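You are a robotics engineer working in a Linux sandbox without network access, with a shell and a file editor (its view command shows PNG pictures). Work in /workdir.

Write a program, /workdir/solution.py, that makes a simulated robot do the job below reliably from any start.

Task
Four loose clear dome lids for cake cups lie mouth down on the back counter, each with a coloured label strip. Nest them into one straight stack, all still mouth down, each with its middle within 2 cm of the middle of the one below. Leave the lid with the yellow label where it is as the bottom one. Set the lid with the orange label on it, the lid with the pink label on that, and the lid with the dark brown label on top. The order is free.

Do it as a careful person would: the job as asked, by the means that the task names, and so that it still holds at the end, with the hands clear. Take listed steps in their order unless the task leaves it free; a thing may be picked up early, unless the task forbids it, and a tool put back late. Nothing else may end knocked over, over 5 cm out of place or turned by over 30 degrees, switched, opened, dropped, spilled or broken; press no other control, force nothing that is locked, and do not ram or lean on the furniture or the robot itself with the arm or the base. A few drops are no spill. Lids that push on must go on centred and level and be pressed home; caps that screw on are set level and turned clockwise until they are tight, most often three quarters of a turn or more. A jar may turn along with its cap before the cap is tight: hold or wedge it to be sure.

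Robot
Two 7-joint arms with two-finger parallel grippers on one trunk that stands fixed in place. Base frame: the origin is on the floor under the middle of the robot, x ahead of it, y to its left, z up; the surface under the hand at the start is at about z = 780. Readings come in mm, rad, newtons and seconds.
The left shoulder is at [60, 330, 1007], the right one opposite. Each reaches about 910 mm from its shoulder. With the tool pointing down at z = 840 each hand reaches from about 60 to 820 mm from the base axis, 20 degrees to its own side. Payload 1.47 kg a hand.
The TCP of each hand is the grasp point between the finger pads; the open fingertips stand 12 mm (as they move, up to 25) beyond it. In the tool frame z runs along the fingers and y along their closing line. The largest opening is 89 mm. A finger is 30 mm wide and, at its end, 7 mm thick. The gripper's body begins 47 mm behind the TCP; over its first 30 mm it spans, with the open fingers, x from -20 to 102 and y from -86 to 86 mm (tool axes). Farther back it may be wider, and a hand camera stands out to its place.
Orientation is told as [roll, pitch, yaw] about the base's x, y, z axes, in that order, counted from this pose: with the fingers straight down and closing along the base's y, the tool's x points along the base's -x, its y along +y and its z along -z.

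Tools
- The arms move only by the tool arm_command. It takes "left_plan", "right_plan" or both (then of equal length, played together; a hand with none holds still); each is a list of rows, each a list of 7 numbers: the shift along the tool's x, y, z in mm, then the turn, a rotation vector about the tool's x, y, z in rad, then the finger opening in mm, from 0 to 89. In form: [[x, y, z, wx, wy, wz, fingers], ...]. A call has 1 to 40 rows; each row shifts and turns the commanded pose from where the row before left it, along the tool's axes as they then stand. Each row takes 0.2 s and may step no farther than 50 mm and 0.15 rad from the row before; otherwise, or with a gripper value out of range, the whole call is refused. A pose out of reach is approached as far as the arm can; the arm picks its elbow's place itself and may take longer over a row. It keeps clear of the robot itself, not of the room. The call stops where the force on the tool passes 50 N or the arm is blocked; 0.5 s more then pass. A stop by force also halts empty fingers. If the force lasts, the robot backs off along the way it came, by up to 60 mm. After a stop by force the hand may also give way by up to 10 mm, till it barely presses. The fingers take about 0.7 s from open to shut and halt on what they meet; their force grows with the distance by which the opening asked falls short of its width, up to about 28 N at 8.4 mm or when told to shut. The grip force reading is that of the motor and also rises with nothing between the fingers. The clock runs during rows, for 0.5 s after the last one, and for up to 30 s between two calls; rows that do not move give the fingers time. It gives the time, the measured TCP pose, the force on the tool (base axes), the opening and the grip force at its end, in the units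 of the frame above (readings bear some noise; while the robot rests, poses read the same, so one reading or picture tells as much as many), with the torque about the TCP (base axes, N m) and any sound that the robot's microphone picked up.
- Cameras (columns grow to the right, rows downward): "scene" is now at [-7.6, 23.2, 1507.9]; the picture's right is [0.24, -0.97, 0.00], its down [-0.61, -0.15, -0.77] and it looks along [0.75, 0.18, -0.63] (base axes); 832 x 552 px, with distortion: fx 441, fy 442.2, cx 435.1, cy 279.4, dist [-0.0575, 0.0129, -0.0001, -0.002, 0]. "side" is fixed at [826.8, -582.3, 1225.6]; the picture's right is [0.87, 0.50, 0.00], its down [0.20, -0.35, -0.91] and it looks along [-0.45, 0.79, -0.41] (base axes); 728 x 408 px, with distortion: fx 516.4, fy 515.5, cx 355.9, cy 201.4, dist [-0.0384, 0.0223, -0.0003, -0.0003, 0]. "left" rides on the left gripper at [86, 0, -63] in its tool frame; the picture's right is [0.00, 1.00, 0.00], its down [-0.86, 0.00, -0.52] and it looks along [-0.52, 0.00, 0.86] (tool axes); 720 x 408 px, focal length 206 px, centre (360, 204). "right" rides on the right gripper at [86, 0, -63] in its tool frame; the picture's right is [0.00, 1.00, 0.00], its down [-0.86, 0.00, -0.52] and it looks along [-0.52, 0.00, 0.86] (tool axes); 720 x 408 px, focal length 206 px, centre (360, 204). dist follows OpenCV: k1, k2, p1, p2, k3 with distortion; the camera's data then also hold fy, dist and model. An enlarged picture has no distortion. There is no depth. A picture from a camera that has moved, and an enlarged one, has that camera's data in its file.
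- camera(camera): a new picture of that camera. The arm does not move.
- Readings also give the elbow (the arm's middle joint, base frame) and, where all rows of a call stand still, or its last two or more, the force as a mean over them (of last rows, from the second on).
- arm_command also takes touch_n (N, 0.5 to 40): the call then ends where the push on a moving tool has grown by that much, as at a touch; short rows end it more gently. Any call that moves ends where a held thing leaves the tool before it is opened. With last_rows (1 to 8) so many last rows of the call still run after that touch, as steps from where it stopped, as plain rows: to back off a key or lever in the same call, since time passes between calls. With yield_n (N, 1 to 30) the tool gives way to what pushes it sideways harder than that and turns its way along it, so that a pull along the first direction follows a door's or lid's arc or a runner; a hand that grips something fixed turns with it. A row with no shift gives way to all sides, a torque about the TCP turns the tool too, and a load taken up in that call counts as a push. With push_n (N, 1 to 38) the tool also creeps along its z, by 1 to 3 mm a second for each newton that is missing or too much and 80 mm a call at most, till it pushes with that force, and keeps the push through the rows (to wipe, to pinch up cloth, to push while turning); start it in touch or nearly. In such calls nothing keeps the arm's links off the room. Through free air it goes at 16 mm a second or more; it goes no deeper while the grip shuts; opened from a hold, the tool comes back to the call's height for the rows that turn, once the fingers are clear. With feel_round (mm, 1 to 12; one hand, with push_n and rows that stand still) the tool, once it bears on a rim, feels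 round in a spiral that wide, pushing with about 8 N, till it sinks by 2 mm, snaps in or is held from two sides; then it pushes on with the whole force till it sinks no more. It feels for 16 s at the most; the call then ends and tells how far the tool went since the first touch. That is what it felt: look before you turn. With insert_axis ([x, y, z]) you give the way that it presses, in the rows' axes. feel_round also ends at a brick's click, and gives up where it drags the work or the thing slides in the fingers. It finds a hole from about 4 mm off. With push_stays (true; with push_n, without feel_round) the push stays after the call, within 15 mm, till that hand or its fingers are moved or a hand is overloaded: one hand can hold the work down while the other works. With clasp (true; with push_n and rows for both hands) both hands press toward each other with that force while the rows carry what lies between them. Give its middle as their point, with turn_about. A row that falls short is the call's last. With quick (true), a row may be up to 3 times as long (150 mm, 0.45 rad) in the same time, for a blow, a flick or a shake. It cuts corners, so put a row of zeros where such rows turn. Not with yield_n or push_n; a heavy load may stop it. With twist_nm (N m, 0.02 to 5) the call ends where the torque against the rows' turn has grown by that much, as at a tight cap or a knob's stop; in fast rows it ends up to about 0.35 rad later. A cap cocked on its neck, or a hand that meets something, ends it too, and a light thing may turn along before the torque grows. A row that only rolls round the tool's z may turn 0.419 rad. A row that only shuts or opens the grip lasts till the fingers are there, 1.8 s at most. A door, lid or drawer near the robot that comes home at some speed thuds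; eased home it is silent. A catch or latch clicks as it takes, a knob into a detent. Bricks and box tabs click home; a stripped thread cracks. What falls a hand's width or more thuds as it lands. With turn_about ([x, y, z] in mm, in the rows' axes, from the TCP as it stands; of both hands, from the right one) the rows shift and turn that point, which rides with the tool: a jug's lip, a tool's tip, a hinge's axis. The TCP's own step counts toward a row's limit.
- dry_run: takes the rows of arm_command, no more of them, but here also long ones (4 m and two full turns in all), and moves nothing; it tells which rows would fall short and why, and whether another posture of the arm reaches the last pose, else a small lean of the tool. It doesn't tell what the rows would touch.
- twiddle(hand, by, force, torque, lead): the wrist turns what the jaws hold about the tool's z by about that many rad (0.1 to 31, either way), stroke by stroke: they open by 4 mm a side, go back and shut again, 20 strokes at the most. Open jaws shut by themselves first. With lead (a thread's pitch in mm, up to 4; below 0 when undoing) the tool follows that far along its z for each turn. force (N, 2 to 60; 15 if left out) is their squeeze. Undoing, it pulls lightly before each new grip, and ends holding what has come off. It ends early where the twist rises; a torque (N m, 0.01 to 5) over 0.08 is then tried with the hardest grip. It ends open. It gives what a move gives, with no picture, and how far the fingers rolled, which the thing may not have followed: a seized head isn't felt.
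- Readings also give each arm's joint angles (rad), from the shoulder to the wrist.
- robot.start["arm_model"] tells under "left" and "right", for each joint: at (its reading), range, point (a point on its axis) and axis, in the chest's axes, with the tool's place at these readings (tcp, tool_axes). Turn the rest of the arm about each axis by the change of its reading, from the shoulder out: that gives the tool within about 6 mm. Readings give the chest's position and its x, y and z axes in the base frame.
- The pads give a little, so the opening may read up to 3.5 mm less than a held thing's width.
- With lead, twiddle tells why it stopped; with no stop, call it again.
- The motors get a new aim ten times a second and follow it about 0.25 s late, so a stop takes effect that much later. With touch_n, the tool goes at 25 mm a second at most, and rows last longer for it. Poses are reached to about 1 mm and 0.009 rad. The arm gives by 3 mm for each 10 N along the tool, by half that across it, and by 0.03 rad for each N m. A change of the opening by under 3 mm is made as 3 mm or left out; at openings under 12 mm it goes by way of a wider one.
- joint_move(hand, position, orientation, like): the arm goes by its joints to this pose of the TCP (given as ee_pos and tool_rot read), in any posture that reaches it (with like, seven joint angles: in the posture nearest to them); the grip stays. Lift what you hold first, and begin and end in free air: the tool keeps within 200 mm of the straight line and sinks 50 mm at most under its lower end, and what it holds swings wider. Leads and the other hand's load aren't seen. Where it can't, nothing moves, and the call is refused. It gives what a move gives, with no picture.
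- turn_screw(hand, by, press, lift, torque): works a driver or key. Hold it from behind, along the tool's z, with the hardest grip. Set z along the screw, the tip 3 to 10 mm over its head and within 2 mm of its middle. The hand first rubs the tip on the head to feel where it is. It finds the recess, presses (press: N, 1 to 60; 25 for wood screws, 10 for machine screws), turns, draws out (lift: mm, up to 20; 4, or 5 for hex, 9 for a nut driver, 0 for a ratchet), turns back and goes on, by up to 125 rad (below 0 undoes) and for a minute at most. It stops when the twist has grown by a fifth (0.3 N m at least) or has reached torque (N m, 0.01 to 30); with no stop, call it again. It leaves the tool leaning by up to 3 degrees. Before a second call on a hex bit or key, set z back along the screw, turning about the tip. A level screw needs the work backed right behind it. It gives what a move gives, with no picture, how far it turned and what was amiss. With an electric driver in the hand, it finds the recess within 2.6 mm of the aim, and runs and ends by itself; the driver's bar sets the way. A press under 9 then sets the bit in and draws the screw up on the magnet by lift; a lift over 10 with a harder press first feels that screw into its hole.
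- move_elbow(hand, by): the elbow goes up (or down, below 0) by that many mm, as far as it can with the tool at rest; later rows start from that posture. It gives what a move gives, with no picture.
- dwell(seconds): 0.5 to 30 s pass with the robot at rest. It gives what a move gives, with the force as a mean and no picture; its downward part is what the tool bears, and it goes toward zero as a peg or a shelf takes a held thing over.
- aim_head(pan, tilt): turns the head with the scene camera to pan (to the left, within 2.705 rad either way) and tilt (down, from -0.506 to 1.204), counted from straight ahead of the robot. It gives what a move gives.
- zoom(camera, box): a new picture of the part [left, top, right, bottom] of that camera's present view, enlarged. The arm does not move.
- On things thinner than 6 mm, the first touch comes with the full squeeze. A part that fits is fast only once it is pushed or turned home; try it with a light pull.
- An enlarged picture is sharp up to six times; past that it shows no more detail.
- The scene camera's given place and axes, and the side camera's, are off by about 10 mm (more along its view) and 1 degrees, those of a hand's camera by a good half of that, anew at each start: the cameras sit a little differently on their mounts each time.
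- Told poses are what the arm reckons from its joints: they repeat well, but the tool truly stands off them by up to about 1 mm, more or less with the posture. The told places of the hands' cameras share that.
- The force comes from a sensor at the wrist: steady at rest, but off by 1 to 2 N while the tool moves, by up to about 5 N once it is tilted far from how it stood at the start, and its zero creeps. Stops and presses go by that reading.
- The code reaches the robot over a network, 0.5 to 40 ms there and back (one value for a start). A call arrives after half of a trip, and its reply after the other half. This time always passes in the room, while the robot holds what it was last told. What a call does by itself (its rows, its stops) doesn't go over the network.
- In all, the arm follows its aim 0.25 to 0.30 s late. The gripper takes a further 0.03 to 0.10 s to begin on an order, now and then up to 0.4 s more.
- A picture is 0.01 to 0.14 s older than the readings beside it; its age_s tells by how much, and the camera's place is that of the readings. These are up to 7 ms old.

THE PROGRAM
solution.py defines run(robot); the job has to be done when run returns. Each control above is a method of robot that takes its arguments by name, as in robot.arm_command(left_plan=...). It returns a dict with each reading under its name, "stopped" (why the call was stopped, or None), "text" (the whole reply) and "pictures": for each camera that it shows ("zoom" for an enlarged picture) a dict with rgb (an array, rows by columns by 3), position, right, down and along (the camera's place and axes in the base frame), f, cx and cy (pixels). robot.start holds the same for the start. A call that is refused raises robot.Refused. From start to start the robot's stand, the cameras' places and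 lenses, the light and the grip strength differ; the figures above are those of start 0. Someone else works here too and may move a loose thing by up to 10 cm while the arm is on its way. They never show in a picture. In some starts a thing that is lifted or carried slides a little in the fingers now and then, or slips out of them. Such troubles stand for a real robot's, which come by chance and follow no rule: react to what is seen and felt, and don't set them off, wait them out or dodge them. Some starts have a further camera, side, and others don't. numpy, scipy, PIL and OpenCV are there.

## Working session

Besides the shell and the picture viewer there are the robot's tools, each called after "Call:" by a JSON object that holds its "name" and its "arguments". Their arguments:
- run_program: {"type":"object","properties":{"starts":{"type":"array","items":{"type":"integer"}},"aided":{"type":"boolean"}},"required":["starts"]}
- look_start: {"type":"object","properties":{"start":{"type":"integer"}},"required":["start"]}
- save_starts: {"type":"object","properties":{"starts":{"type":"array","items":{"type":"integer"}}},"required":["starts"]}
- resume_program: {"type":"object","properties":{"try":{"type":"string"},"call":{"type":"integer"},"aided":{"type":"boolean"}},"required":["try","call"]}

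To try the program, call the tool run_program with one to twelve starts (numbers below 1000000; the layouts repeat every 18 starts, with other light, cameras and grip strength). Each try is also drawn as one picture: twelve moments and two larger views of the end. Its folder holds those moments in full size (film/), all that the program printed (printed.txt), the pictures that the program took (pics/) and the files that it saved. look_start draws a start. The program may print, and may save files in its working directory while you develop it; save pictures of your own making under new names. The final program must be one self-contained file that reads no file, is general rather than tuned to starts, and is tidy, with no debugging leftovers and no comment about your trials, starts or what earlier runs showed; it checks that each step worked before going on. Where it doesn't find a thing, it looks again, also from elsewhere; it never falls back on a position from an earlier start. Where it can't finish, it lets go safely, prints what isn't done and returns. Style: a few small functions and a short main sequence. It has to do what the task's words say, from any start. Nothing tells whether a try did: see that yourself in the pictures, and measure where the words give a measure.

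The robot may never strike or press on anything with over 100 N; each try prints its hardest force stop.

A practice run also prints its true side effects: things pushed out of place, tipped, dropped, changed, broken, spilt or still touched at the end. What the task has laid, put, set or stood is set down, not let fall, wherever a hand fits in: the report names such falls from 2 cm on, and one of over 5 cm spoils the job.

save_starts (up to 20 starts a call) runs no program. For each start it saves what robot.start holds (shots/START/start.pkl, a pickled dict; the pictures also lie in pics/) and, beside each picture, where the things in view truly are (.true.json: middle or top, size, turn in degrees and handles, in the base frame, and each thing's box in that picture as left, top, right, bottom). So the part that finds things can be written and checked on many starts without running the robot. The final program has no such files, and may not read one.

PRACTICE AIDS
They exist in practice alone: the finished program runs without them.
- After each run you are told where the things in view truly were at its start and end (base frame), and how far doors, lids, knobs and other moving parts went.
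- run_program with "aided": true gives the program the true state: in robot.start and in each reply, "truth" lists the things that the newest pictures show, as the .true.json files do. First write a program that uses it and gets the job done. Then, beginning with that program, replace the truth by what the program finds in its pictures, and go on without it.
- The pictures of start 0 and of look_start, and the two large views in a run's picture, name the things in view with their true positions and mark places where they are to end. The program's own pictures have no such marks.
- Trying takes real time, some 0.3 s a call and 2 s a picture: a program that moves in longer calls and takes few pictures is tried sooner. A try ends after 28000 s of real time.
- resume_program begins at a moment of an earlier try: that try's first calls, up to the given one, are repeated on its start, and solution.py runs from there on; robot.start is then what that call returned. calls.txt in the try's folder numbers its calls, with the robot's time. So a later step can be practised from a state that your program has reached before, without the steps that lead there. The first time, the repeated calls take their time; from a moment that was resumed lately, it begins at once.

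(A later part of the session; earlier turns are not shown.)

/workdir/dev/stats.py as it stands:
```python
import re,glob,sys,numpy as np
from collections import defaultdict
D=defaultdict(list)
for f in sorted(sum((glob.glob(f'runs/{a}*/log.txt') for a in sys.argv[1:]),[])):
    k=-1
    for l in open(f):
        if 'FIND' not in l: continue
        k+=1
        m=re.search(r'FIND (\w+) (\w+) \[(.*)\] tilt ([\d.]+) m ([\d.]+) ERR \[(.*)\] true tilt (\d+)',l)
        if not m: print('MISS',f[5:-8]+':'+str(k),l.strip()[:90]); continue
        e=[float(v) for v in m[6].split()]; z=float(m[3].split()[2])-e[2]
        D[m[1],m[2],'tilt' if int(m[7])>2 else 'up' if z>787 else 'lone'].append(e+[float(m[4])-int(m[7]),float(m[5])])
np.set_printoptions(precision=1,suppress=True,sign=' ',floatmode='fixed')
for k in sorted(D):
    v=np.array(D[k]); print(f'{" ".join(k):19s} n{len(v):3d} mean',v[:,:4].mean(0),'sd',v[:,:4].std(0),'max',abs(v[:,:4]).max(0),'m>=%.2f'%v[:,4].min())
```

```bash
cd /workdir; python3 dev/stats.py 035
```

```text
MISS 035_start19:27 FIND two brown None (522.0, 54.0, 814.0, 20.0, 44)
MISS 035_start19:28 FIND two brown None (522.0, 54.0, 814.0, 20.0, 44)
MISS 035_start19:70 FIND two brown None (518.0, 50.0, 814.0, 21.0, 44)
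MISS 035_start22:21 FIND two pink None (463.0, -1.0, 807.0, 12.0, 33)
MISS 035_start23:14 FIND two pink None (558.0, 24.0, 811.0, 2.0, 21)
MISS 035_start23:15 FIND two pink None (558.0, 24.0, 811.0, 2.0, 21)
MISS 035_start23:30 FIND search brown None (465.0, 145.0, 780.0, 232.0, 180)
MISS 035_start23:31 FIND search brown None (465.0, 145.0, 780.0, 232.0, 180)
MISS 035_start23:32 FIND search brown None (465.0, 145.0, 780.0, 232.0, 180)
MISS 035_start23:34 FIND two brown None (465.0, 145.0, 780.0, 232.0, 180)
MISS 035_start23:35 FIND two brown None (465.0, 145.0, 780.0, 232.0, 180)
MISS 035_start23:36 FIND search brown None (465.0, 145.0, 780.0, 232.0, 180)
MISS 035_start23:37 FIND search brown None (465.0, 145.0, 780.0, 232.0, 180)
MISS 035_start23:38 FIND search brown None (465.0, 145.0, 780.0, 232.0, 180)
MISS 035_start23:40 FIND two brown None (465.0, 145.0, 780.0, 232.0, 180)
MISS 035_start23:41 FIND two brown None (465.0, 145.0, 780.0, 232.0, 180)
MISS 035_start23:42 FIND search brown None (465.0, 145.0, 780.0, 232.0, 180)
MISS 035_start23:43 FIND search brown None (465.0, 145.0, 780.0, 232.0, 180)
MISS 035_start23:44 FIND search brown None (465.0, 145.0, 780.0, 232.0, 180)
MISS 035_start23:46 FIND two brown None (465.0, 145.0, 780.0, 232.0, 180)
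MISS 035_start23:47 FIND two brown None (465.0, 145.0, 780.0, 232.0, 180)
MISS 035_start23:48 FIND search brown None (465.0, 145.0, 780.0, 232.0, 180)
MISS 035_start23:49 FIND search brown None (465.0, 145.0, 780.0, 232.0, 180)
MISS 035_start23:50 FIND search brown None (465.0, 145.0, 780.0, 232.0, 180)
MISS 035_start23:52 FIND two brown None (465.0, 145.0, 780.0, 232.0, 180)
MISS 035_start23:53 FIND two brown None (465.0, 145.0, 780.0, 232.0, 180)
MISS 035_start23:54 FIND search brown None (465.0, 145.0, 780.0, 232.0, 180)
MISS 035_start23:55 FIND search brown None (465.0, 145.0, 780.0, 232.0, 180)
MISS 035_start23:56 FIND search brown None (465.0, 145.0, 780.0, 232.0, 180)
MISS 035_start23:57 FIND search brown None (465.0, 145.0, 780.0, 232.0, 180)
MISS 035_start23:58 FIND search brown None (465.0, 145.0, 780.0, 232.0, 180)
MISS 035_start23:59 FIND search brown None (465.0, 145.0, 780.0, 232.0, 180)
MISS 035_start23:61 FIND two brown None (465.0, 145.0, 780.0, 232.0, 180)
MISS 035_start23:62 FIND two brown None (465.0, 145.0, 780.0, 232.0, 180)
MISS 035_start23:63 FIND search brown None (465.0, 145.0, 780.0, 232.0, 180)
MISS 035_start23:64 FIND search brown None (465.0, 145.0, 780.0, 232.0, 180)
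MISS 035_start23:65 FIND search brown None (465.0, 145.0, 780.0, 232.0, 180)
MISS 035_start23:67 FIND two brown None (465.0, 145.0, 780.0, 232.0, 180)
MISS 035_start23:68 FIND two brown None (465.0, 145.0, 780.0, 232.0, 180)
MISS 035_start23:69 FIND search brown None (465.0, 145.0, 780.0, 232.0, 180)
MISS 035_start23:70 FIND search brown None (465.0, 145.0, 780.0, 232.0, 180)
MISS 035_start23:71 FIND search brown None (465.0, 145.0, 780.0, 232.0, 180)
MISS 035_start23:72 FIND search brown None (465.0, 145.0, 780.0, 232.0, 180)
MISS 035_start23:73 FIND search brown None (465.0, 145.0, 780.0, 232.0, 180)
MISS 035_start23:74 FIND search brown None (465.0, 145.0, 780.0, 232.0, 180)
MISS 035_start23:76 FIND two brown None (465.0, 145.0, 780.0, 232.0, 180)
MISS 035_start23:77 FIND two brown None (465.0, 145.0, 780.0, 232.0, 180)
MISS 035_start23:78 FIND search brown None (465.0, 145.0, 780.0, 232.0, 180)
MISS 035_start23:79 FIND search brown None (465.0, 145.0, 780.0, 232.0, 180)
MISS 035_start23:80 FIND search brown None (465.0, 145.0, 780.0, 232.0, 180)
MISS 035_start23:82 FIND two brown None (465.0, 145.0, 780.0, 232.0, 180)
MISS 035_start23:83 FIND two brown None (465.0, 145.0, 780.0, 232.0, 180)
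MISS 035_start25:11 FIND search pink None (465.0, -4.0, 807.0, 28.0, 36)
MISS 035_start25:12 FIND search pink None (465.0, -4.0, 807.0, 28.0, 36)
MISS 035_start25:13 FIND search pink None (465.0, -4.0, 807.0, 28.0, 36)
MISS 035_start25:14 FIND search pink None (465.0, -4.0, 807.0, 28.0, 36)
MISS 035_start25:17 FIND two pink None (465.0, -4.0, 807.0, 28.0, 36)
MISS 035_start25:18 FIND two pink None (465.0, -4.0, 807.0, 28.0, 36)
MISS 035_start25:19 FIND search pink None (465.0, -4.0, 807.0, 28.0, 36)
MISS 035_start25:20 FIND search pink None (465.0, -4.0, 807.0, 28.0, 36)
MISS 035_start25:21 FIND search pink None (465.0, -4.0, 807.0, 28.0, 36)
MISS 035_start25:22 FIND search pink None (465.0, -4.0, 807.0, 28.0, 36)
MISS 035_start25:25 FIND two pink None (465.0, -4.0, 807.0, 28.0, 36)
MISS 035_start25:26 FIND two pink None (465.0, -4.0, 807.0, 28.0, 36)
MISS 035_start25:27 FIND search pink None (465.0, -4.0, 807.0, 28.0, 36)
MISS 035_start25:28 FIND search pink None (465.0, -4.0, 807.0, 28.0, 36)
MISS 035_start25:29 FIND search pink None (465.0, -4.0, 807.0, 28.0, 36)
MISS 035_start25:30 FIND search pink None (465.0, -4.0, 807.0, 28.0, 36)
MISS 035_start25:33 FIND two pink None (465.0, -4.0, 807.0, 28.0, 36)
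MISS 035_start25:34 FIND two pink None (465.0, -4.0, 807.0, 28.0, 36)
MISS 035_start25:35 FIND search pink None (465.0, -4.0, 807.0, 28.0, 36)
MISS 035_start25:36 FIND search pink None (465.0, -4.0, 807.0, 28.0, 36)
MISS 035_start25:37 FIND search pink None (465.0, -4.0, 807.0, 28.0, 36)
MISS 035_start25:38 FIND search pink None (465.0, -4.0, 807.0, 28.0, 36)
MISS 035_start25:41 FIND two pink None (465.0, -4.0, 807.0, 28.0, 36)
MISS 035_start25:42 FIND two pink None (465.0, -4.0, 807.0, 28.0, 36)
MISS 035_start25:43 FIND search pink None (465.0, -4.0, 807.0, 28.0, 36)
MISS 035_start25:44 FIND search pink None (465.0, -4.0, 807.0, 28.0, 36)
MISS 035_start25:45 FIND search pink None (465.0, -4.0, 807.0, 28.0, 36)
MISS 035_start25:46 FIND search pink None (465.0, -4.0, 807.0, 28.0, 36)
MISS 035_start25:49 FIND two pink None (465.0, -4.0, 807.0, 28.0, 36)
MISS 035_start25:50 FIND two pink None (465.0, -4.0, 807.0, 28.0, 36)
MISS 035_start25:51 FIND search pink None (465.0, -4.0, 807.0, 28.0, 36)
MISS 035_start25:52 FIND search pink None (465.0, -4.0, 807.0, 28.0, 36)
MISS 035_start25:53 FIND search pink None (465.0, -4.0, 807.0, 28.0, 36)
MISS 035_start25:54 FIND search pink None (465.0, -4.0, 807.0, 28.0, 36)
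MISS 035_start25:57 FIND two pink None (465.0, -4.0, 807.0, 28.0, 36)
MISS 035_start25:58 FIND two pink None (465.0, -4.0, 807.0, 28.0, 36)
MISS 035_start25:59 FIND search pink None (465.0, -4.0, 807.0, 28.0, 36)
MISS 035_start25:60 FIND search pink None (465.0, -4.0, 807.0, 28.0, 36)
MISS 035_start25:61 FIND search pink None (465.0, -4.0, 807.0, 28.0, 36)
MISS 035_start25:62 FIND search pink None (465.0, -4.0, 807.0, 28.0, 36)
MISS 035_start25:65 FIND two pink None (465.0, -4.0, 807.0, 28.0, 36)
MISS 035_start25:66 FIND two pink None (465.0, -4.0, 807.0, 28.0, 36)
MISS 035_start25:67 FIND search pink None (465.0, -4.0, 807.0, 28.0, 36)
MISS 035_start25:68 FIND search pink None (465.0, -4.0, 807.0, 28.0, 36)
MISS 035_start25:69 FIND search pink None (465.0, -4.0, 807.0, 28.0, 36)
MISS 035_start25:70 FIND search pink None (465.0, -4.0, 807.0, 28.0, 36)
MISS 035_start25:73 FIND two pink None (465.0, -4.0, 807.0, 28.0, 36)
MISS 035_start25:74 FIND two pink None (465.0, -4.0, 807.0, 28.0, 36)
MISS 035_start25:75 FIND search pink None (465.0, -4.0, 807.0, 28.0, 36)
MISS 035_start25:76 FIND search pink None (465.0, -4.0, 807.0, 28.0, 36)
MISS 035_start25:77 FIND search pink None (465.0, -4.0, 807.0, 28.0, 36)
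MISS 035_start25:78 FIND search pink None (465.0, -4.0, 807.0, 28.0, 36)
MISS 035_start25:81 FIND two pink None (465.0, -4.0, 807.0, 28.0, 36)
MISS 035_start25:82 FIND two pink None (465.0, -4.0, 807.0, 28.0, 36)
MISS 035_start25:83 FIND search pink None (465.0, -4.0, 807.0, 28.0, 36)
MISS 035_start25:84 FIND search pink None (465.0, -4.0, 807.0, 28.0, 36)
MISS 035_start25:85 FIND search pink None (465.0, -4.0, 807.0, 28.0, 36)
MISS 035_start25:86 FIND search pink None (465.0, -4.0, 807.0, 28.0, 36)
MISS 035_start25:89 FIND two pink None (465.0, -4.0, 807.0, 28.0, 36)
MISS 035_start25:90 FIND two pink None (465.0, -4.0, 807.0, 28.0, 36)
MISS 035_start27:16 FIND two pink None (500.0, -29.0, 806.0, -5.0, 34)
MISS 035_start27:30 FIND two brown None (488.0, -3.0, 821.0, 2.0, 0)
MISS 035_start27:31 FIND two brown None (488.0, -3.0, 821.0, 2.0, 0)
MISS 035_start27:33 FIND two brown None (488.0, -3.0, 821.0, 2.0, 0)
MISS 035_start27:34 FIND two brown None (488.0, -3.0, 821.0, 2.0, 0)
MISS 035_start27:36 FIND two brown None (488.0, -3.0, 821.0, 2.0, 0)
MISS 035_start27:37 FIND two brown None (488.0, -3.0, 821.0, 2.0, 0)
MISS 035_start27:39 FIND two brown None (488.0, -3.0, 821.0, 2.0, 0)
MISS 035_start35:35 FIND two brown None (511.0, 71.0, 814.0, 10.0, 46)
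MISS 035_start35:36 FIND two brown None (511.0, 71.0, 814.0, 10.0, 46)
MISS 035_start35:39 FIND two brown None (511.0, 71.0, 814.0, 10.0, 46)
MISS 035_start35:40 FIND two brown None (511.0, 71.0, 814.0, 10.0, 46)
MISS 035_start35:42 FIND two brown None (511.0, 71.0, 814.0, 10.0, 46)
MISS 035_start35:43 FIND two brown None (511.0, 71.0, 814.0, 10.0, 46)
MISS 035_start35:46 FIND two brown None (511.0, 71.0, 814.0, 10.0, 46)
MISS 035_start35:47 FIND two brown None (511.0, 71.0, 814.0, 10.0, 46)
MISS 035_start35:50 FIND two brown None (511.0, 71.0, 814.0, 10.0, 46)
MISS 035_start35:51 FIND two brown None (511.0, 71.0, 814.0, 10.0, 46)
MISS 035_start35:54 FIND two brown None (511.0, 71.0, 814.0, 10.0, 46)
MISS 035_start35:55 FIND two brown None (511.0, 71.0, 814.0, 10.0, 46)
MISS 035_start35:58 FIND two brown None (511.0, 71.0, 814.0, 10.0, 46)
MISS 035_start35:59 FIND two brown None (511.0, 71.0, 814.0, 10.0, 46)
MISS 035_start35:62 FIND two brown None (511.0, 71.0, 814.0, 10.0, 46)
MISS 035_start35:63 FIND two brown None (511.0, 71.0, 814.0, 10.0, 46)
held brown up       n  1 mean [-0.6  0.5  0.8 -0.9] sd [ 0.0  0.0  0.0  0.0] max [ 0.6  0.5  0.8  0.9] m>=0.94
held orange up      n  5 mean [ 0.2 -0.5  1.7 -0.5] sd [ 0.8  1.6  0.9  0.5] max [ 1.5  3.5  3.0  1.0] m>=0.94
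held pink up        n  7 mean [-0.1 -0.7  1.9 -0.5] sd [ 0.6  0.3  0.9  0.5] max [ 1.0  1.0  3.1  1.0] m>=0.95
search brown lone   n  8 mean [ 4.4 -0.6 -0.8  0.0] sd [ 17.4  11.4   1.9   0.0] max [ 33.5  19.5   3.2   0.0] m>=0.83
search brown tilt   n 25 mean [ 14.5 -44.9 -43.4 -86.6] sd [ 35.7  65.0  34.1  64.4] max [  90.6  149.9  117.6  180.0] m>=0.62
search brown up     n  5 mean [ 38.2   0.9 -40.1  -0.2] sd [ 8.2  3.1  0.8  0.4] max [ 42.8   7.0  41.6   1.0] m>=0.84
search orange lone  n 11 mean [ 1.9  2.6  0.5  0.0] sd [ 15.4   9.2   1.5   0.0] max [ 27.3  21.6   3.0   0.0] m>=0.86
search orange tilt  n  8 mean [  3.0  12.4 -15.9 -18.1] sd [ 13.3  12.5   3.4   6.5] max [ 24.4  30.5  20.1  24.0] m>=0.76
search orange up    n  2 mean [ -0.0  -0.6 -10.9   0.0] sd [ 4.0  4.8  0.0  0.0] max [  4.1   5.4  10.9   0.0] m>=0.88
search pink lone    n 14 mean [-2.1 -1.3 -0.3  0.0] sd [ 11.2   9.2   1.8   0.0] max [ 21.6  15.8   4.1   0.0] m>=0.83
search pink tilt    n 24 mean [-14.0 -26.4 -22.7 -33.5] sd [ 32.4  20.4   5.5   3.9] max [ 49.9  44.8  32.6  35.9] m>=0.69
search yellow lone  n 10 mean [-1.6  1.7  0.7  0.0] sd [ 13.0   8.5   1.5   0.0] max [ 23.6  17.6   2.9   0.0] m>=0.89
side orange up      n  7 mean [-0.5 -2.4  2.7 -0.1] sd [ 1.4  2.1  1.5  0.7] max [ 2.8  4.8  5.4  1.8] m>=0.83
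side pink up        n  1 mean [-1.5  3.6  3.0  0.1] sd [ 0.0  0.0  0.0  0.0] max [ 1.5  3.6  3.0  0.1] m>=0.91
side yellow lone    n  5 mean [-0.2  0.5  2.2  0.1] sd [ 1.1  0.3  0.9  0.1] max [ 1.7  0.8  3.5  0.2] m>=0.94
two brown lone      n 17 mean [ 0.6  0.2  0.7  0.8] sd [ 0.7  1.1  0.7  0.5] max [ 1.8  1.8  2.0  1.6] m>=0.93
two brown tilt      n 57 mean [-1.7  0.6  2.0 -3.9] sd [ 7.6  4.3  3.1  7.1] max [ 42.2  22.5  13.7  31.8] m>=0.83
two brown up        n  5 mean [ 1.0  0.9 -1.4  2.2] sd [ 0.6  1.0  1.0  1.0] max [ 1.8  2.6  2.9  3.0] m>=0.85
two orange lone     n 31 mean [ 0.7 -0.4  0.3  1.0] sd [ 0.7  0.9  0.8  0.4] max [ 2.5  2.2  1.8  1.9] m>=0.94
two orange tilt     n 13 mean [ 0.4  0.5 -0.9  0.4] sd [ 0.9  2.2  1.2  0.8] max [ 1.9  7.8  3.9  2.1] m>=0.87
two orange up       n 26 mean [ 0.2 -0.2 -1.8  2.6] sd [ 0.8  1.0  0.6  0.7] max [ 1.9  2.0  3.0  4.2] m>=0.95
two pink lone       n 36 mean [ 0.4 -0.0  0.3  1.1] sd [ 1.1  0.8  0.7  0.4] max [ 2.3  1.7  1.9  1.8] m>=0.96
two pink tilt       n 33 mean [ 0.4 -1.4 -0.9 -0.7] sd [ 0.6  1.7  1.3  1.3] max [ 2.0  6.6  3.8  4.6] m>=0.81
two pink up         n 15 mean [ 0.0  0.1 -0.3  1.8] sd [ 0.8  1.0  0.7  0.6] max [ 1.3  1.7  1.9  2.8] m>=0.95
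two yellow lone     n 15 mean [ 0.7 -0.4  0.0  1.2] sd [ 0.8  0.9  0.5  0.4] max [ 1.8  1.6  0.8  1.7] m>=0.96
```

```bash
cd /workdir && cat dev/main.py
```

```text
"""Nest four clear dome lids into one stack.

A lid is located by fitting the outline of its label strip to pictures. It is wider than the
jaws, so it is held by the low round boss on its top. Lengths are in mm, in the base frame.
"""
from contextlib import suppress
from itertools import product
from typing import NamedTuple

import cv2
import numpy as np
from scipy import ndimage, optimize
from scipy.spatial.transform import Rotation

ORDER = ("yellow", "orange", "pink", "brown")  # bottom to top
# Per label: hue range (degrees, 0 is red, 90 yellow), least strength, brightness range.
LABEL_TONES = {"yellow": ((72, 105), 0.17, (-2.0, 1.0)), "orange": ((25, 75), 0.40, (-0.7, 1.0)),
               "pink": ((-40, 7), 0.085, (-0.9, 1.0)), "brown": ((8, 32), 0.14, (-2.0, -0.25))}
BURNT_OUT = 250  # pixel values above this are clipped
# The label's course down the dome, as (distance from the lid's axis, height over its rim).
LABEL_COURSE = np.array([(21.0, 37.0), (28.5, 37.0), (35.8, 29.5), (42.9, 21.7), (47.0, 13.3),
                         (50.0, 2.2), (55.8, 0.3)])
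LABEL_HALF_WIDTH = 7.1
LID_WIDTH, LID_HEIGHT = 111.0, 37.0
BOSS_RADIUS = 29.0
HOLD = 55.0  # from a lid's rim up to the TCP when the fingertips are at the foot of the boss
NEST_STEP = 13.5  # a nested lid stands this much above the one below it
SQUEEZE = np.array([1.02, 0.88, 1.0])  # how a lid gives between the fingers
COUNTER = np.array([570.0, 0.0, 780.0])  # the middle of the top in front of the robot

OPEN, LOOSE, GRIP, FEEL, SHUT = 78.0, 54.0, 47.0, 40.0, 0.0  # finger openings
UP = np.array([0.0, 0.0, 1.0])
TOOL_DOWN = np.diag([-1.0, 1.0, -1.0])
FOLDED = [0.7, -0.7, -0.7, 2.4, -0.45, 1.35, -2.9]  # joint angles for waiting at the side
LEANING = [0.8, 0.45, -0.4, 1.8, 0.2, 1.0, -2.7]  # and for reaching far over the counter
LOOK_Z, HIGH_Z = 905.0, 950.0
# Parts of a hand camera's view.
WIDE_BOX, HELD_BOX = (0, 0, 720, 408), (120, 50, 600, 322)
CLOSE_BOX, FINGER_BOX = (200, 80, 520, 261), (180, 101, 540, 305)


class Lid(NamedTuple):
    pos: np.ndarray  # the middle of its rim
    lean: np.ndarray  # the rotation from upright to its axis
    yaw: float  # its turn about that axis
    match: float  # how well its label fits the pictures, from 0 to 1

    @property
    def axis(self):
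        return self.lean[:, 2]

    @property
    def tilt(self):
        return np.degrees(np.arccos(self.axis[2]))

    @property
    def level(self):
        return self.tilt < 5.5

    def lies_level_at(self, rim_z):
        return self.level and abs(self.pos[2] - rim_z) < 0.7 * NEST_STEP


class Stack:
    """What is known of the stack: the middle of its lowest rim, and how many lids it has."""

    def __init__(self):
        self.base, self.count = None, 1

    top = property(lambda self: self.base + (self.count - 1) * NEST_STEP * UP)
    seat = property(lambda self: self.base + self.count * NEST_STEP * UP)
    top_colour = property(lambda self: ORDER[self.count - 1])
    next_colour = property(lambda self: ORDER[self.count])

    def bears(self, lid):
        return apart(lid.pos, self.base) < LID_WIDTH - 9


class Setback(Exception):
    """A step did not work out."""


def apart(a, b):
    """The distance between two places, seen from above."""
    return np.hypot(a[0] - b[0], a[1] - b[1])


# ---------------------------------------------------------------- seeing

def take_picture(robot, camera, box):
    """An enlarged picture, taken again while much of it is burnt out."""
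    shots = []
    while len(shots) < 4 and all(burnt > 0.1 for burnt, _ in shots):
        picture = robot.zoom(camera=camera, box=[int(v) for v in box])["pictures"]["zoom"]
        shots.append((np.mean(picture["rgb"].max(axis=2) > BURNT_OUT), picture))
    return min(shots, key=lambda shot: shot[0])[1]


def camera_axes(picture):
    return np.array([picture["right"], picture["down"], picture["along"]])


def project(picture, points):
    local = (points - picture["position"]) @ camera_axes(picture).T
    return picture["f"] * local[..., :2] / local[..., 2:] + [picture["cx"] - 0.5, picture["cy"] - 0.5]


def sight_line(picture, pixel):
    """The way from the camera to a pixel, scaled to a depth of 1."""
    x, y = (np.asarray(pixel) + 0.5 - [picture["cx"], picture["cy"]]) / picture["f"]
    return np.array([x, y, 1.0]) @ camera_axes(picture)


def tones(picture):
    """Hue, colour strength and brightness, all relative to the pale counter."""
    rgb = cv2.GaussianBlur(picture["rgb"].astype(np.float32), (0, 0), 1.0)
    sound = rgb[rgb.max(axis=2) < BURNT_OUT - 5]
    counter = np.median(sound[sound[:, 1] >= np.median(sound[:, 1])], axis=0)
    red, green, blue = np.moveaxis(np.log((rgb + 8) / (counter + 8)), 2, 0)
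    redder_than_shown = (rgb[..., 0] > BURNT_OUT) & (red > green + 0.03)
    red = np.where(redder_than_shown, np.maximum(red, green + 0.15), red)
    return np.degrees(np.arctan2(green - blue, red - green)), np.hypot(green - blue, red - green), red


def solid(mask):
    """A mask without specks, and without the holes and gaps that letters leave."""
    specks_gone = ndimage.binary_opening(mask, np.ones((2, 2))).astype(np.uint8)
    closed = cv2.morphologyEx(specks_gone, cv2.MORPH_CLOSE, cv2.getStructuringElement(cv2.MORPH_ELLIPSE, (9, 9)))
    return ndimage.binary_opening(ndimage.binary_fill_holes(closed), np.ones((3, 3)))


def distance_to(mask):
    return cv2.distanceTransform((~mask).astype(np.uint8), cv2.DIST_L2, 5)


def label_blobs(picture, colour, near, radius):
    """The label-sized patches of a colour on bare ground, each with its rough place."""
    hue, strength, bright = tones(picture)
    (hue_from, hue_to), least, (darkest, lightest) = LABEL_TONES[colour]
    mask = (hue > hue_from) & (hue < hue_to) & (strength > least) & (bright > darkest) & (bright < lightest)
    bare = (strength < 0.15) & (bright > -0.8)
    index = ndimage.label(solid(mask))[0]
    for i in np.flatnonzero(np.bincount(index.ravel()) > 40)[1:]:
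        blob = index == i
        line = sight_line(picture, np.argwhere(blob).mean(axis=0)[::-1])
        depth = (near[2] + 0.6 * LID_HEIGHT - picture["position"][2]) / line[2]
        middle = picture["position"] + depth * line
        area = blob.sum() * (depth / picture["f"]) ** 2
        if depth > 0 and 200 < area < 2200 and apart(middle, near) < radius + 50:
            if bare[np.abs(distance_to(blob) - 5.5) < 2.5].mean() > 0.5:
                # Labels that show through from below are paler than the one on top.
                pure = blob & mask & (strength > 0.6 * np.percentile(strength[blob], 70))
                yield picture, solid(blob & mask & (distance_to(pure) <= 2)), middle


def label_points(along, across):
    """Points of the label in the lid's own axes."""
    radius, height = (np.interp(along, range(len(LABEL_COURSE)), v) for v in LABEL_COURSE.T)
    return np.stack([-radius, LABEL_HALF_WIDTH * np.asarray(across), height], axis=-1)


def rotation(x, y, z):
    return cv2.Rodrigues(np.array([x, y, z], float))[0]


def fit_label(views, rim_z, shape):
    """The lid whose label best matches one blob per picture. One picture presumes it level at rim_z."""
    last = len(LABEL_COURSE) - 1
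    outline = label_points(np.r_[np.tile(np.linspace(0.2, last - 0.2, 20), 2), [0] * 7, [last] * 7],
                           np.r_[[-1] * 20, [1] * 20, np.tile(np.linspace(-0.7, 0.7, 7), 2)])
    facets = np.array([label_points([i, i, i + 1, i + 1], [-1, 1, 1, -1]) for i in range(last)])
    edges = [np.where(blob, 0.5 - distance_to(~blob), distance_to(blob) - 0.5) for _, blob, _ in views]
    presumption = [0.1, 100.0, 100.0] if len(views) == 1 else [0.005, 0.3, 0.3]

    def pixels(picture, points, pose):
        turn = rotation(pose[3], pose[4], 0) @ rotation(0, 0, pose[5])
        return project(picture, points @ turn.T * shape + pose[:3])

    def misfit(pose):
        gaps = [ndimage.map_coordinates(edge, pixels(view[0], outline, pose).T[::-1], order=1, mode="nearest")
                for view, edge in zip(views, edges)]
        return np.concatenate(gaps + [(pose[2:5] - [rim_z, 0, 0]) * presumption] * 9)

    def overlap(picture, blob, pose):
        drawn = np.zeros(blob.shape, np.uint8)
        for corners in pixels(picture, facets, pose):
            cv2.fillConvexPoly(drawn, np.round(corners * 16).astype(np.int32), 1, shift=4)
        return np.sum(blob & (drawn > 0)) / np.sum(blob | (drawn > 0))

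    x, y, _ = np.mean([middle for _, _, middle in views], axis=0)
    lids = []
    for yaw in np.arange(8) * np.pi / 4:
        guess = [x + 38 * np.cos(yaw), y + 38 * np.sin(yaw), rim_z, 0, 0, yaw]
        pose = optimize.least_squares(misfit, guess, loss="soft_l1", x_scale=[1] * 3 + [0.03] * 3, max_nfev=30).x
        match = np.mean([overlap(picture, blob, pose) for picture, blob, _ in views])
        lids.append(Lid(pose[:3], rotation(pose[3], pose[4], 0), pose[5], match))
    return max(lids, key=lambda lid: lid.match - 0.3 * presumption[0] ** 2 * abs(lid.pos[2] - rim_z))


def find_lid(pictures, colour, near, radius, least_match=0.6, shape=1.0):
    """The lid with this label within radius of near, or None."""
    blobs = [list(label_blobs(picture, colour, near, radius)) for picture in pictures]
    lids = [fit_label(views, near[2], shape) for views in product(*blobs)]
    lids = [lid for lid in lids if lid.match > least_match and apart(lid.pos, near) < radius]
    return max(lids, key=lambda lid: lid.match, default=None)


def fingertip_pixels(picture):
    """The tips of the two largest dark shapes that stand up from the picture's lower edge."""
    _, strength, bright = tones(picture)
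    dark = ndimage.binary_opening((bright < -0.85) & (strength < 0.2), np.ones((7, 7)))
    index = ndimage.label(dark)[0]
    tips = []
    for i in sorted(set(index[-1]) - {0}, key=lambda i: np.sum(index == i))[-2:]:
        rows, columns = np.nonzero(index == i)
        tips.append((columns[rows < rows.min() + 6].mean(), rows.min() - 0.5))
    return tips


# ---------------------------------------------------------------- moving

def finger_length(opening):
    """How far the fingertips stand beyond the TCP; they swing forward as they close."""
    return np.sqrt(55.0 ** 2 - (opening / 2 - 9.0) ** 2) - 29.5


class Hand:
    """One arm with its gripper and camera."""

    def __init__(self, robot, name):
        self.robot, self.name = robot, name
        self.side = 1 if name == "left" else -1
        self.shoulder = (60, 330 * self.side)
        self.reply = robot.start
        self.opening = OPEN
        self.camera_error = np.zeros(3)  # in the tool's axes

    def read(self, what):
        return np.array(self.reply[f"{self.name}_{what}"], float)

    @property
    def pos(self):
        return self.read("ee_pos")

    @property
    def axes(self):
        return Rotation.from_euler("xyz", self.read("tool_rot")).as_matrix() @ TOOL_DOWN

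    def at(self, z):
        return np.r_[self.pos[:2], z]

    def play(self, rows, **options):
        """Run these rows and tell whether they were stopped."""
        for first in range(0, len(rows), 40):
            self.reply = self.robot.arm_command(**{f"{self.name}_plan": rows[first:first + 40]}, **options)
            if self.reply["stopped"]:
                return True
        return False

    def rows(self, places, step, axes):
        """Rows that lead straight from place to place and turn the tool to axes on the first leg."""
        rows, frame = [], self.axes
        for shift in np.diff([self.pos, *places], axis=0):
            turn = Rotation.from_matrix(frame.T @ axes).as_rotvec()
            count = int(max(np.linalg.norm(shift) / step, np.linalg.norm(turn) / 0.12)) + 1
            for _ in range(count):
                rows.append(np.r_[shift @ frame / count, turn / count, self.opening].tolist())
                frame = frame @ rotation(*turn / count)
        return rows

    def move(self, *places, step=40.0, axes=TOOL_DOWN, slack=5.0):
        if self.play(self.rows(places, step, axes)) or np.linalg.norm(self.pos - places[-1]) > slack:
            raise Setback(f"the {self.name} hand's move ended early: {self.reply['stopped'] or 'out of reach'}")

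    def probe(self, place):
        """Go slowly toward a place and tell whether something was touched on the way."""
        return self.play(self.rows([place], 1.5, TOOL_DOWN), touch_n=2.0)

    def holds(self):
        return self.opening == GRIP and self.read("opening") > GRIP + 0.7

    def set_fingers(self, opening):
        self.opening = opening
        for _ in range(2):
            if not self.play([[0, 0, 0, 0, 0, 0, opening]]):
                return

    def rise(self, z):
        if self.pos[2] < z - 5:
            self.move(self.at(z), step=20.0, axes=self.axes, slack=20.0)

    def swing(self, place, posture):
        """Go to a place in the air, in a chosen posture of the arm."""
        if np.linalg.norm(self.pos - place) < 5:
            return
        self.rise(HIGH_Z)
        try:
            self.reply = self.robot.joint_move(hand=self.name, position=place, orientation=[0, 0, 0], like=posture)
        except self.robot.Refused:
            self.move(place)

    def park(self):
        self.swing([380, 400 * self.side, 1000], FOLDED)

    def enter(self):
        self.swing([530, 100 * self.side, HIGH_Z], LEANING)

    def picture(self, box):
        picture = take_picture(self.robot, self.name, box)
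        picture["position"] = picture["position"] + self.axes @ self.camera_error
        return picture

    def calibrate(self):
        """Find where the hand camera truly sits from where it sees the fingertips."""
        for x, y in ((480, 130), (450, 230), (500, 30), (420, 130)):
            self.move([x, y * self.side, LOOK_Z])
            picture = self.picture(FINGER_BOX)
            tips = fingertip_pixels(picture)
            if len(tips) == 2 and abs(tips[0][1] - tips[1][1]) < 16:
                opening = self.read("opening")
                lines = np.array([sight_line(picture, tip) for tip in tips])
                depth = (opening + 8.0) / np.linalg.norm(lines[1] - lines[0])
                seen = picture["position"] + depth * lines.mean(axis=0)
                error = [15.0, 0.0, finger_length(opening) - 2.5] - (seen - self.pos) @ self.axes
                if np.linalg.norm(error) < 35:
                    self.camera_error += error
                    return
        raise Setback(f"the {self.name} camera does not show the fingertips clearly")


# ---------------------------------------------------------------- finding lids

def overviews(robot, hands):
    """Pictures of the counter: from the head, then from each hand in several places."""
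    for hand in hands:
        hand.park()
    robot.aim_head(pan=0.0, tilt=0.88)
    head = robot.start["pictures"]["scene"]
    size = np.array(head["rgb"].shape[1::-1])
    half = size * min(0.58 * head["f"] / size[0], 0.5)
    yield take_picture(robot, "scene", np.r_[size / 2 - half, size / 2 + half])
    for hand in hands:
        hand.enter()
        for x, y in ((480, 100), (640, 100), (520, 300)):
            hand.move([x, y * hand.side, HIGH_Z], slack=60.0)
            yield hand.picture(WIDE_BOX)
        hand.park()


def search(robot, hands, colour, rim_z):
    """Roughly where a lid is."""
    for picture in overviews(robot, hands):
        lid = find_lid([picture], colour, np.r_[COUNTER[:2], rim_z], 450)
        if lid:
            return np.r_[lid.pos[:2], rim_z]
    raise Setback(f"the {colour} lid is nowhere to be seen")


def bring_in(hands, *places):
    """Bring the hand that best reaches these places over the counter, and park the other."""
    hand, other = sorted(hands, key=lambda h: max(apart(h.shoulder, place) for place in places))
    other.park()
    hand.enter()
    if not hand.camera_error.any():
        hand.calibrate()
    return hand


def examine(hand, colour, place):
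    """Measure a lid from two sides, following it if it is not quite at this place."""
    hand.rise(LOOK_Z)
    box = CLOSE_BOX
    for _ in range(5):
        pictures = []
        for side in (-35, 35):
            view = [place[0], place[1] + side * hand.side, LOOK_Z]
            hand.move(view, view, view, slack=60.0)  # the repeats let the arm come to rest
            pictures.append(hand.picture(box))
        lid = find_lid(pictures, colour, place, 200, least_match=0.75)
        if lid and box is CLOSE_BOX and apart(lid.pos, place) < 30:
            return lid
        if not lid and box is WIDE_BOX:
            break
        place, box = (lid.pos, CLOSE_BOX) if lid else (place, WIDE_BOX)
    raise Setback(f"the {colour} lid is not where it was")


def feel_height(hand, lid):
    """Touch the top of a lone lid to learn the height of its rim, and so of the counter."""
    touch = lid.pos + (LID_HEIGHT + finger_length(FEEL)) * UP
    hand.move(touch + 25 * UP)
    hand.opening = FEEL
    hand.move(touch + 8 * UP, step=5.0)
    touched = hand.probe(touch - 10 * UP)
    rim_z = lid.pos[2] + hand.pos[2] - touch[2]
    hand.move(hand.pos + 5 * UP)
    hand.set_fingers(OPEN)
    if not touched:
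        raise Setback("no lid is felt under the fingers")
    return rim_z


# ---------------------------------------------------------------- handling lids

def grip(hand, place, axes, opening):
    """From just over a lid, go down round its boss and slowly close the fingers."""
    hand.move(place, step=5.0, axes=axes)
    hand.play([[0, 0, 0, 0, 0, 0, width] for width in range(71, int(opening), -3)])
    hand.set_fingers(opening)


def way_to(hand, place, stack):
    """Two corners of a way for the held lid to a place, just high enough to clear what lies between."""
    crosses = min(apart(point, stack.base) for point in np.linspace(hand.pos, place, 30)) < LID_WIDTH
    z = (stack.top if crosses else stack.base)[2] + LID_HEIGHT + 8 + HOLD
    return hand.at(z), np.r_[place[:2], z]


def set_down(hand, spot, stack):
    """Put what the hand still holds on a free spot of the counter, and open the hand."""
    place = np.r_[spot[:2], stack.base[2] + HOLD]
    for _ in range(3):
        with suppress(Setback):
            if hand.holds():
                hand.move(*way_to(hand, place, stack), step=30.0)
                hand.move(place + 10 * UP, step=15.0)
                hand.probe(place - 3 * UP)
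                hand.set_fingers(LOOSE)
            break
    hand.set_fingers(OPEN)


def check_beside(hand, stack):
    """Carry the held lid beside the stack, look at both, and tell how far the TCP is off its middle."""
    side = np.sign(hand.pos[1] - stack.base[1])
    hand.move(*way_to(hand, stack.base + [0, side * (LID_WIDTH + 10), 0], stack), step=30.0)
    held = find_lid([hand.picture(HELD_BOX)], stack.next_colour, hand.pos - HOLD * UP, 12, shape=SQUEEZE)
    if not held or abs(hand.pos[2] - held.pos[2] - HOLD) > 8:
        raise Setback(f"the {stack.next_colour} lid is not firmly in the fingers")
    if not find_lid([hand.picture(CLOSE_BOX - side * np.array([160, 0, 160, 0]))], stack.top_colour, stack.top, 18):
        raise Setback("the stack is not where it was")
    return (hand.pos - held.pos)[:2]


def set_on(hand, stack):
    """Lower the held lid onto the stack and let go."""
    seat = stack.seat + np.r_[check_beside(hand, stack), HOLD]
    rise, over = way_to(hand, seat, stack)
    hand.move(rise, over, over, seat + 25 * UP, step=35.0)
    hand.probe(seat + 15 * UP)
    if hand.pos[2] > seat[2] + 18:
        raise Setback(f"the {stack.next_colour} lid does not go down freely")
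    hand.set_fingers(LOOSE)  # squeezed hard, a lid is too narrow to go over the one below
    hand.probe(seat + 8 * UP)
    hand.set_fingers(OPEN)


def lift_off(hand, lid):
    """Take a leaning lid, lightly until it is clear of what it leans on."""
    place, axes = lid.pos + HOLD * lid.axis, lid.lean @ TOOL_DOWN
    hand.move(place + 70 * lid.axis, place + 15 * lid.axis, axes=axes)
    grip(hand, place, axes, LOOSE)
    hand.move(place + 18 * lid.axis, step=6.0, axes=axes)
    hand.set_fingers(GRIP)


def straighten(hand, lid, seat_z):
    """Stroke down the raised edge of a slightly cocked lid's boss, without pressing on the stack."""
    sin = np.hypot(*lid.axis[:2])
    uphill = np.r_[-lid.axis[:2] / sin, 0]
    raised = 2.3 + BOSS_RADIUS * sin
    edge = lid.pos + LID_HEIGHT * lid.axis + (BOSS_RADIUS - 7) * uphill
    edge[2] = seat_z + LID_HEIGHT + raised + finger_length(SHUT)
    down = 3 * uphill - UP
    hand.set_fingers(SHUT)
    hand.move(edge - 2.5 * down + 10 * UP, step=20.0)
    hand.probe(edge - 2.5 * down)
    hand.probe(edge + (raised - 0.5) * down)
    hand.rise(LOOK_Z)
    hand.set_fingers(OPEN)


# ---------------------------------------------------------------- the job

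def check_stack(robot, hands, hand, stack):
    """The stack's top lid as it lies now. One that has come unseated is to be nested again."""
    try:
        top = examine(hand, stack.top_colour, stack.top)
    except Setback:
        place = search(robot, hands, stack.top_colour, stack.top[2])
        hand.enter()
        top = examine(hand, stack.top_colour, place)
    if stack.count > 1 and not top.lies_level_at(stack.top[2]):
        stack.count -= 1
        raise Setback(f"the {stack.next_colour} lid has come unseated")
    stack.base[:2] = top.pos[:2]
    return top


def transfer(robot, hands, hand, lid, stack):
    """Take a lid from the counter to the stack, turning it like the lid below."""
    colour = stack.next_colour
    top = check_stack(robot, hands, hand, stack)
    if stack.bears(lid):
        raise Setback(f"it is unclear how the {colour} lid lies on the stack")
    lid = examine(hand, colour, lid.pos)
    rim_z = feel_height(hand, lid)
    turn = np.clip((lid.yaw - top.yaw + np.pi) % (2 * np.pi) - np.pi, -0.6, 0.6)
    grip(hand, np.r_[lid.pos[:2], rim_z + HOLD - 1.5], rotation(0, 0, turn) @ TOOL_DOWN, GRIP)
    if not hand.holds():
        raise Setback(f"the fingers missed the {colour} lid")
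    stack.base[2] = rim_z
    set_on(hand, stack)


def nest(robot, hands, stack, spots):
    """Work on the next lid until it is seen nested. spots keeps where each lid first lay."""
    colour = stack.next_colour
    place = search(robot, hands, colour, stack.base[2])
    hand = bring_in(hands, place, stack.base)
    for _ in range(6):
        lid = examine(hand, colour, place)
        if stack.bears(lid) and lid.lies_level_at(stack.seat[2]):
            stack.base[:2], stack.count = lid.pos[:2], stack.count + 1
            return
        spot = spots.setdefault(colour, lid.pos)
        try:
            if lid.level:
                transfer(robot, hands, hand, lid, stack)
                place = stack.seat
            elif lid.tilt < 15 and apart(lid.pos, stack.base) < 20:
                straighten(hand, lid, stack.seat[2])
                place = lid.pos
            else:
                lift_off(hand, lid)
                place = spot if hand.holds() else lid.pos
        finally:
            set_down(hand, spot, stack)
    raise Setback(f"the {colour} lid does not settle on the stack")


def run(robot):
    hands = [Hand(robot, "left"), Hand(robot, "right")]
    stack, spots, setbacks = Stack(), {}, 0
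    while stack.count < len(ORDER) and setbacks < 12:
        try:
            if stack.base is None:
                stack.base = search(robot, hands, ORDER[0], COUNTER[2])
            nest(robot, hands, stack, spots)
        except (Setback, robot.Refused) as setback:
            print(f"Setback: {setback}")
            setbacks += 1
    for hand in hands:
        with suppress(Setback):
            hand.park()
    left_over = ORDER[stack.count:]
    print(f"Not nested: {', '.join(left_over)}." if left_over else "Done: the lids are nested.")
```

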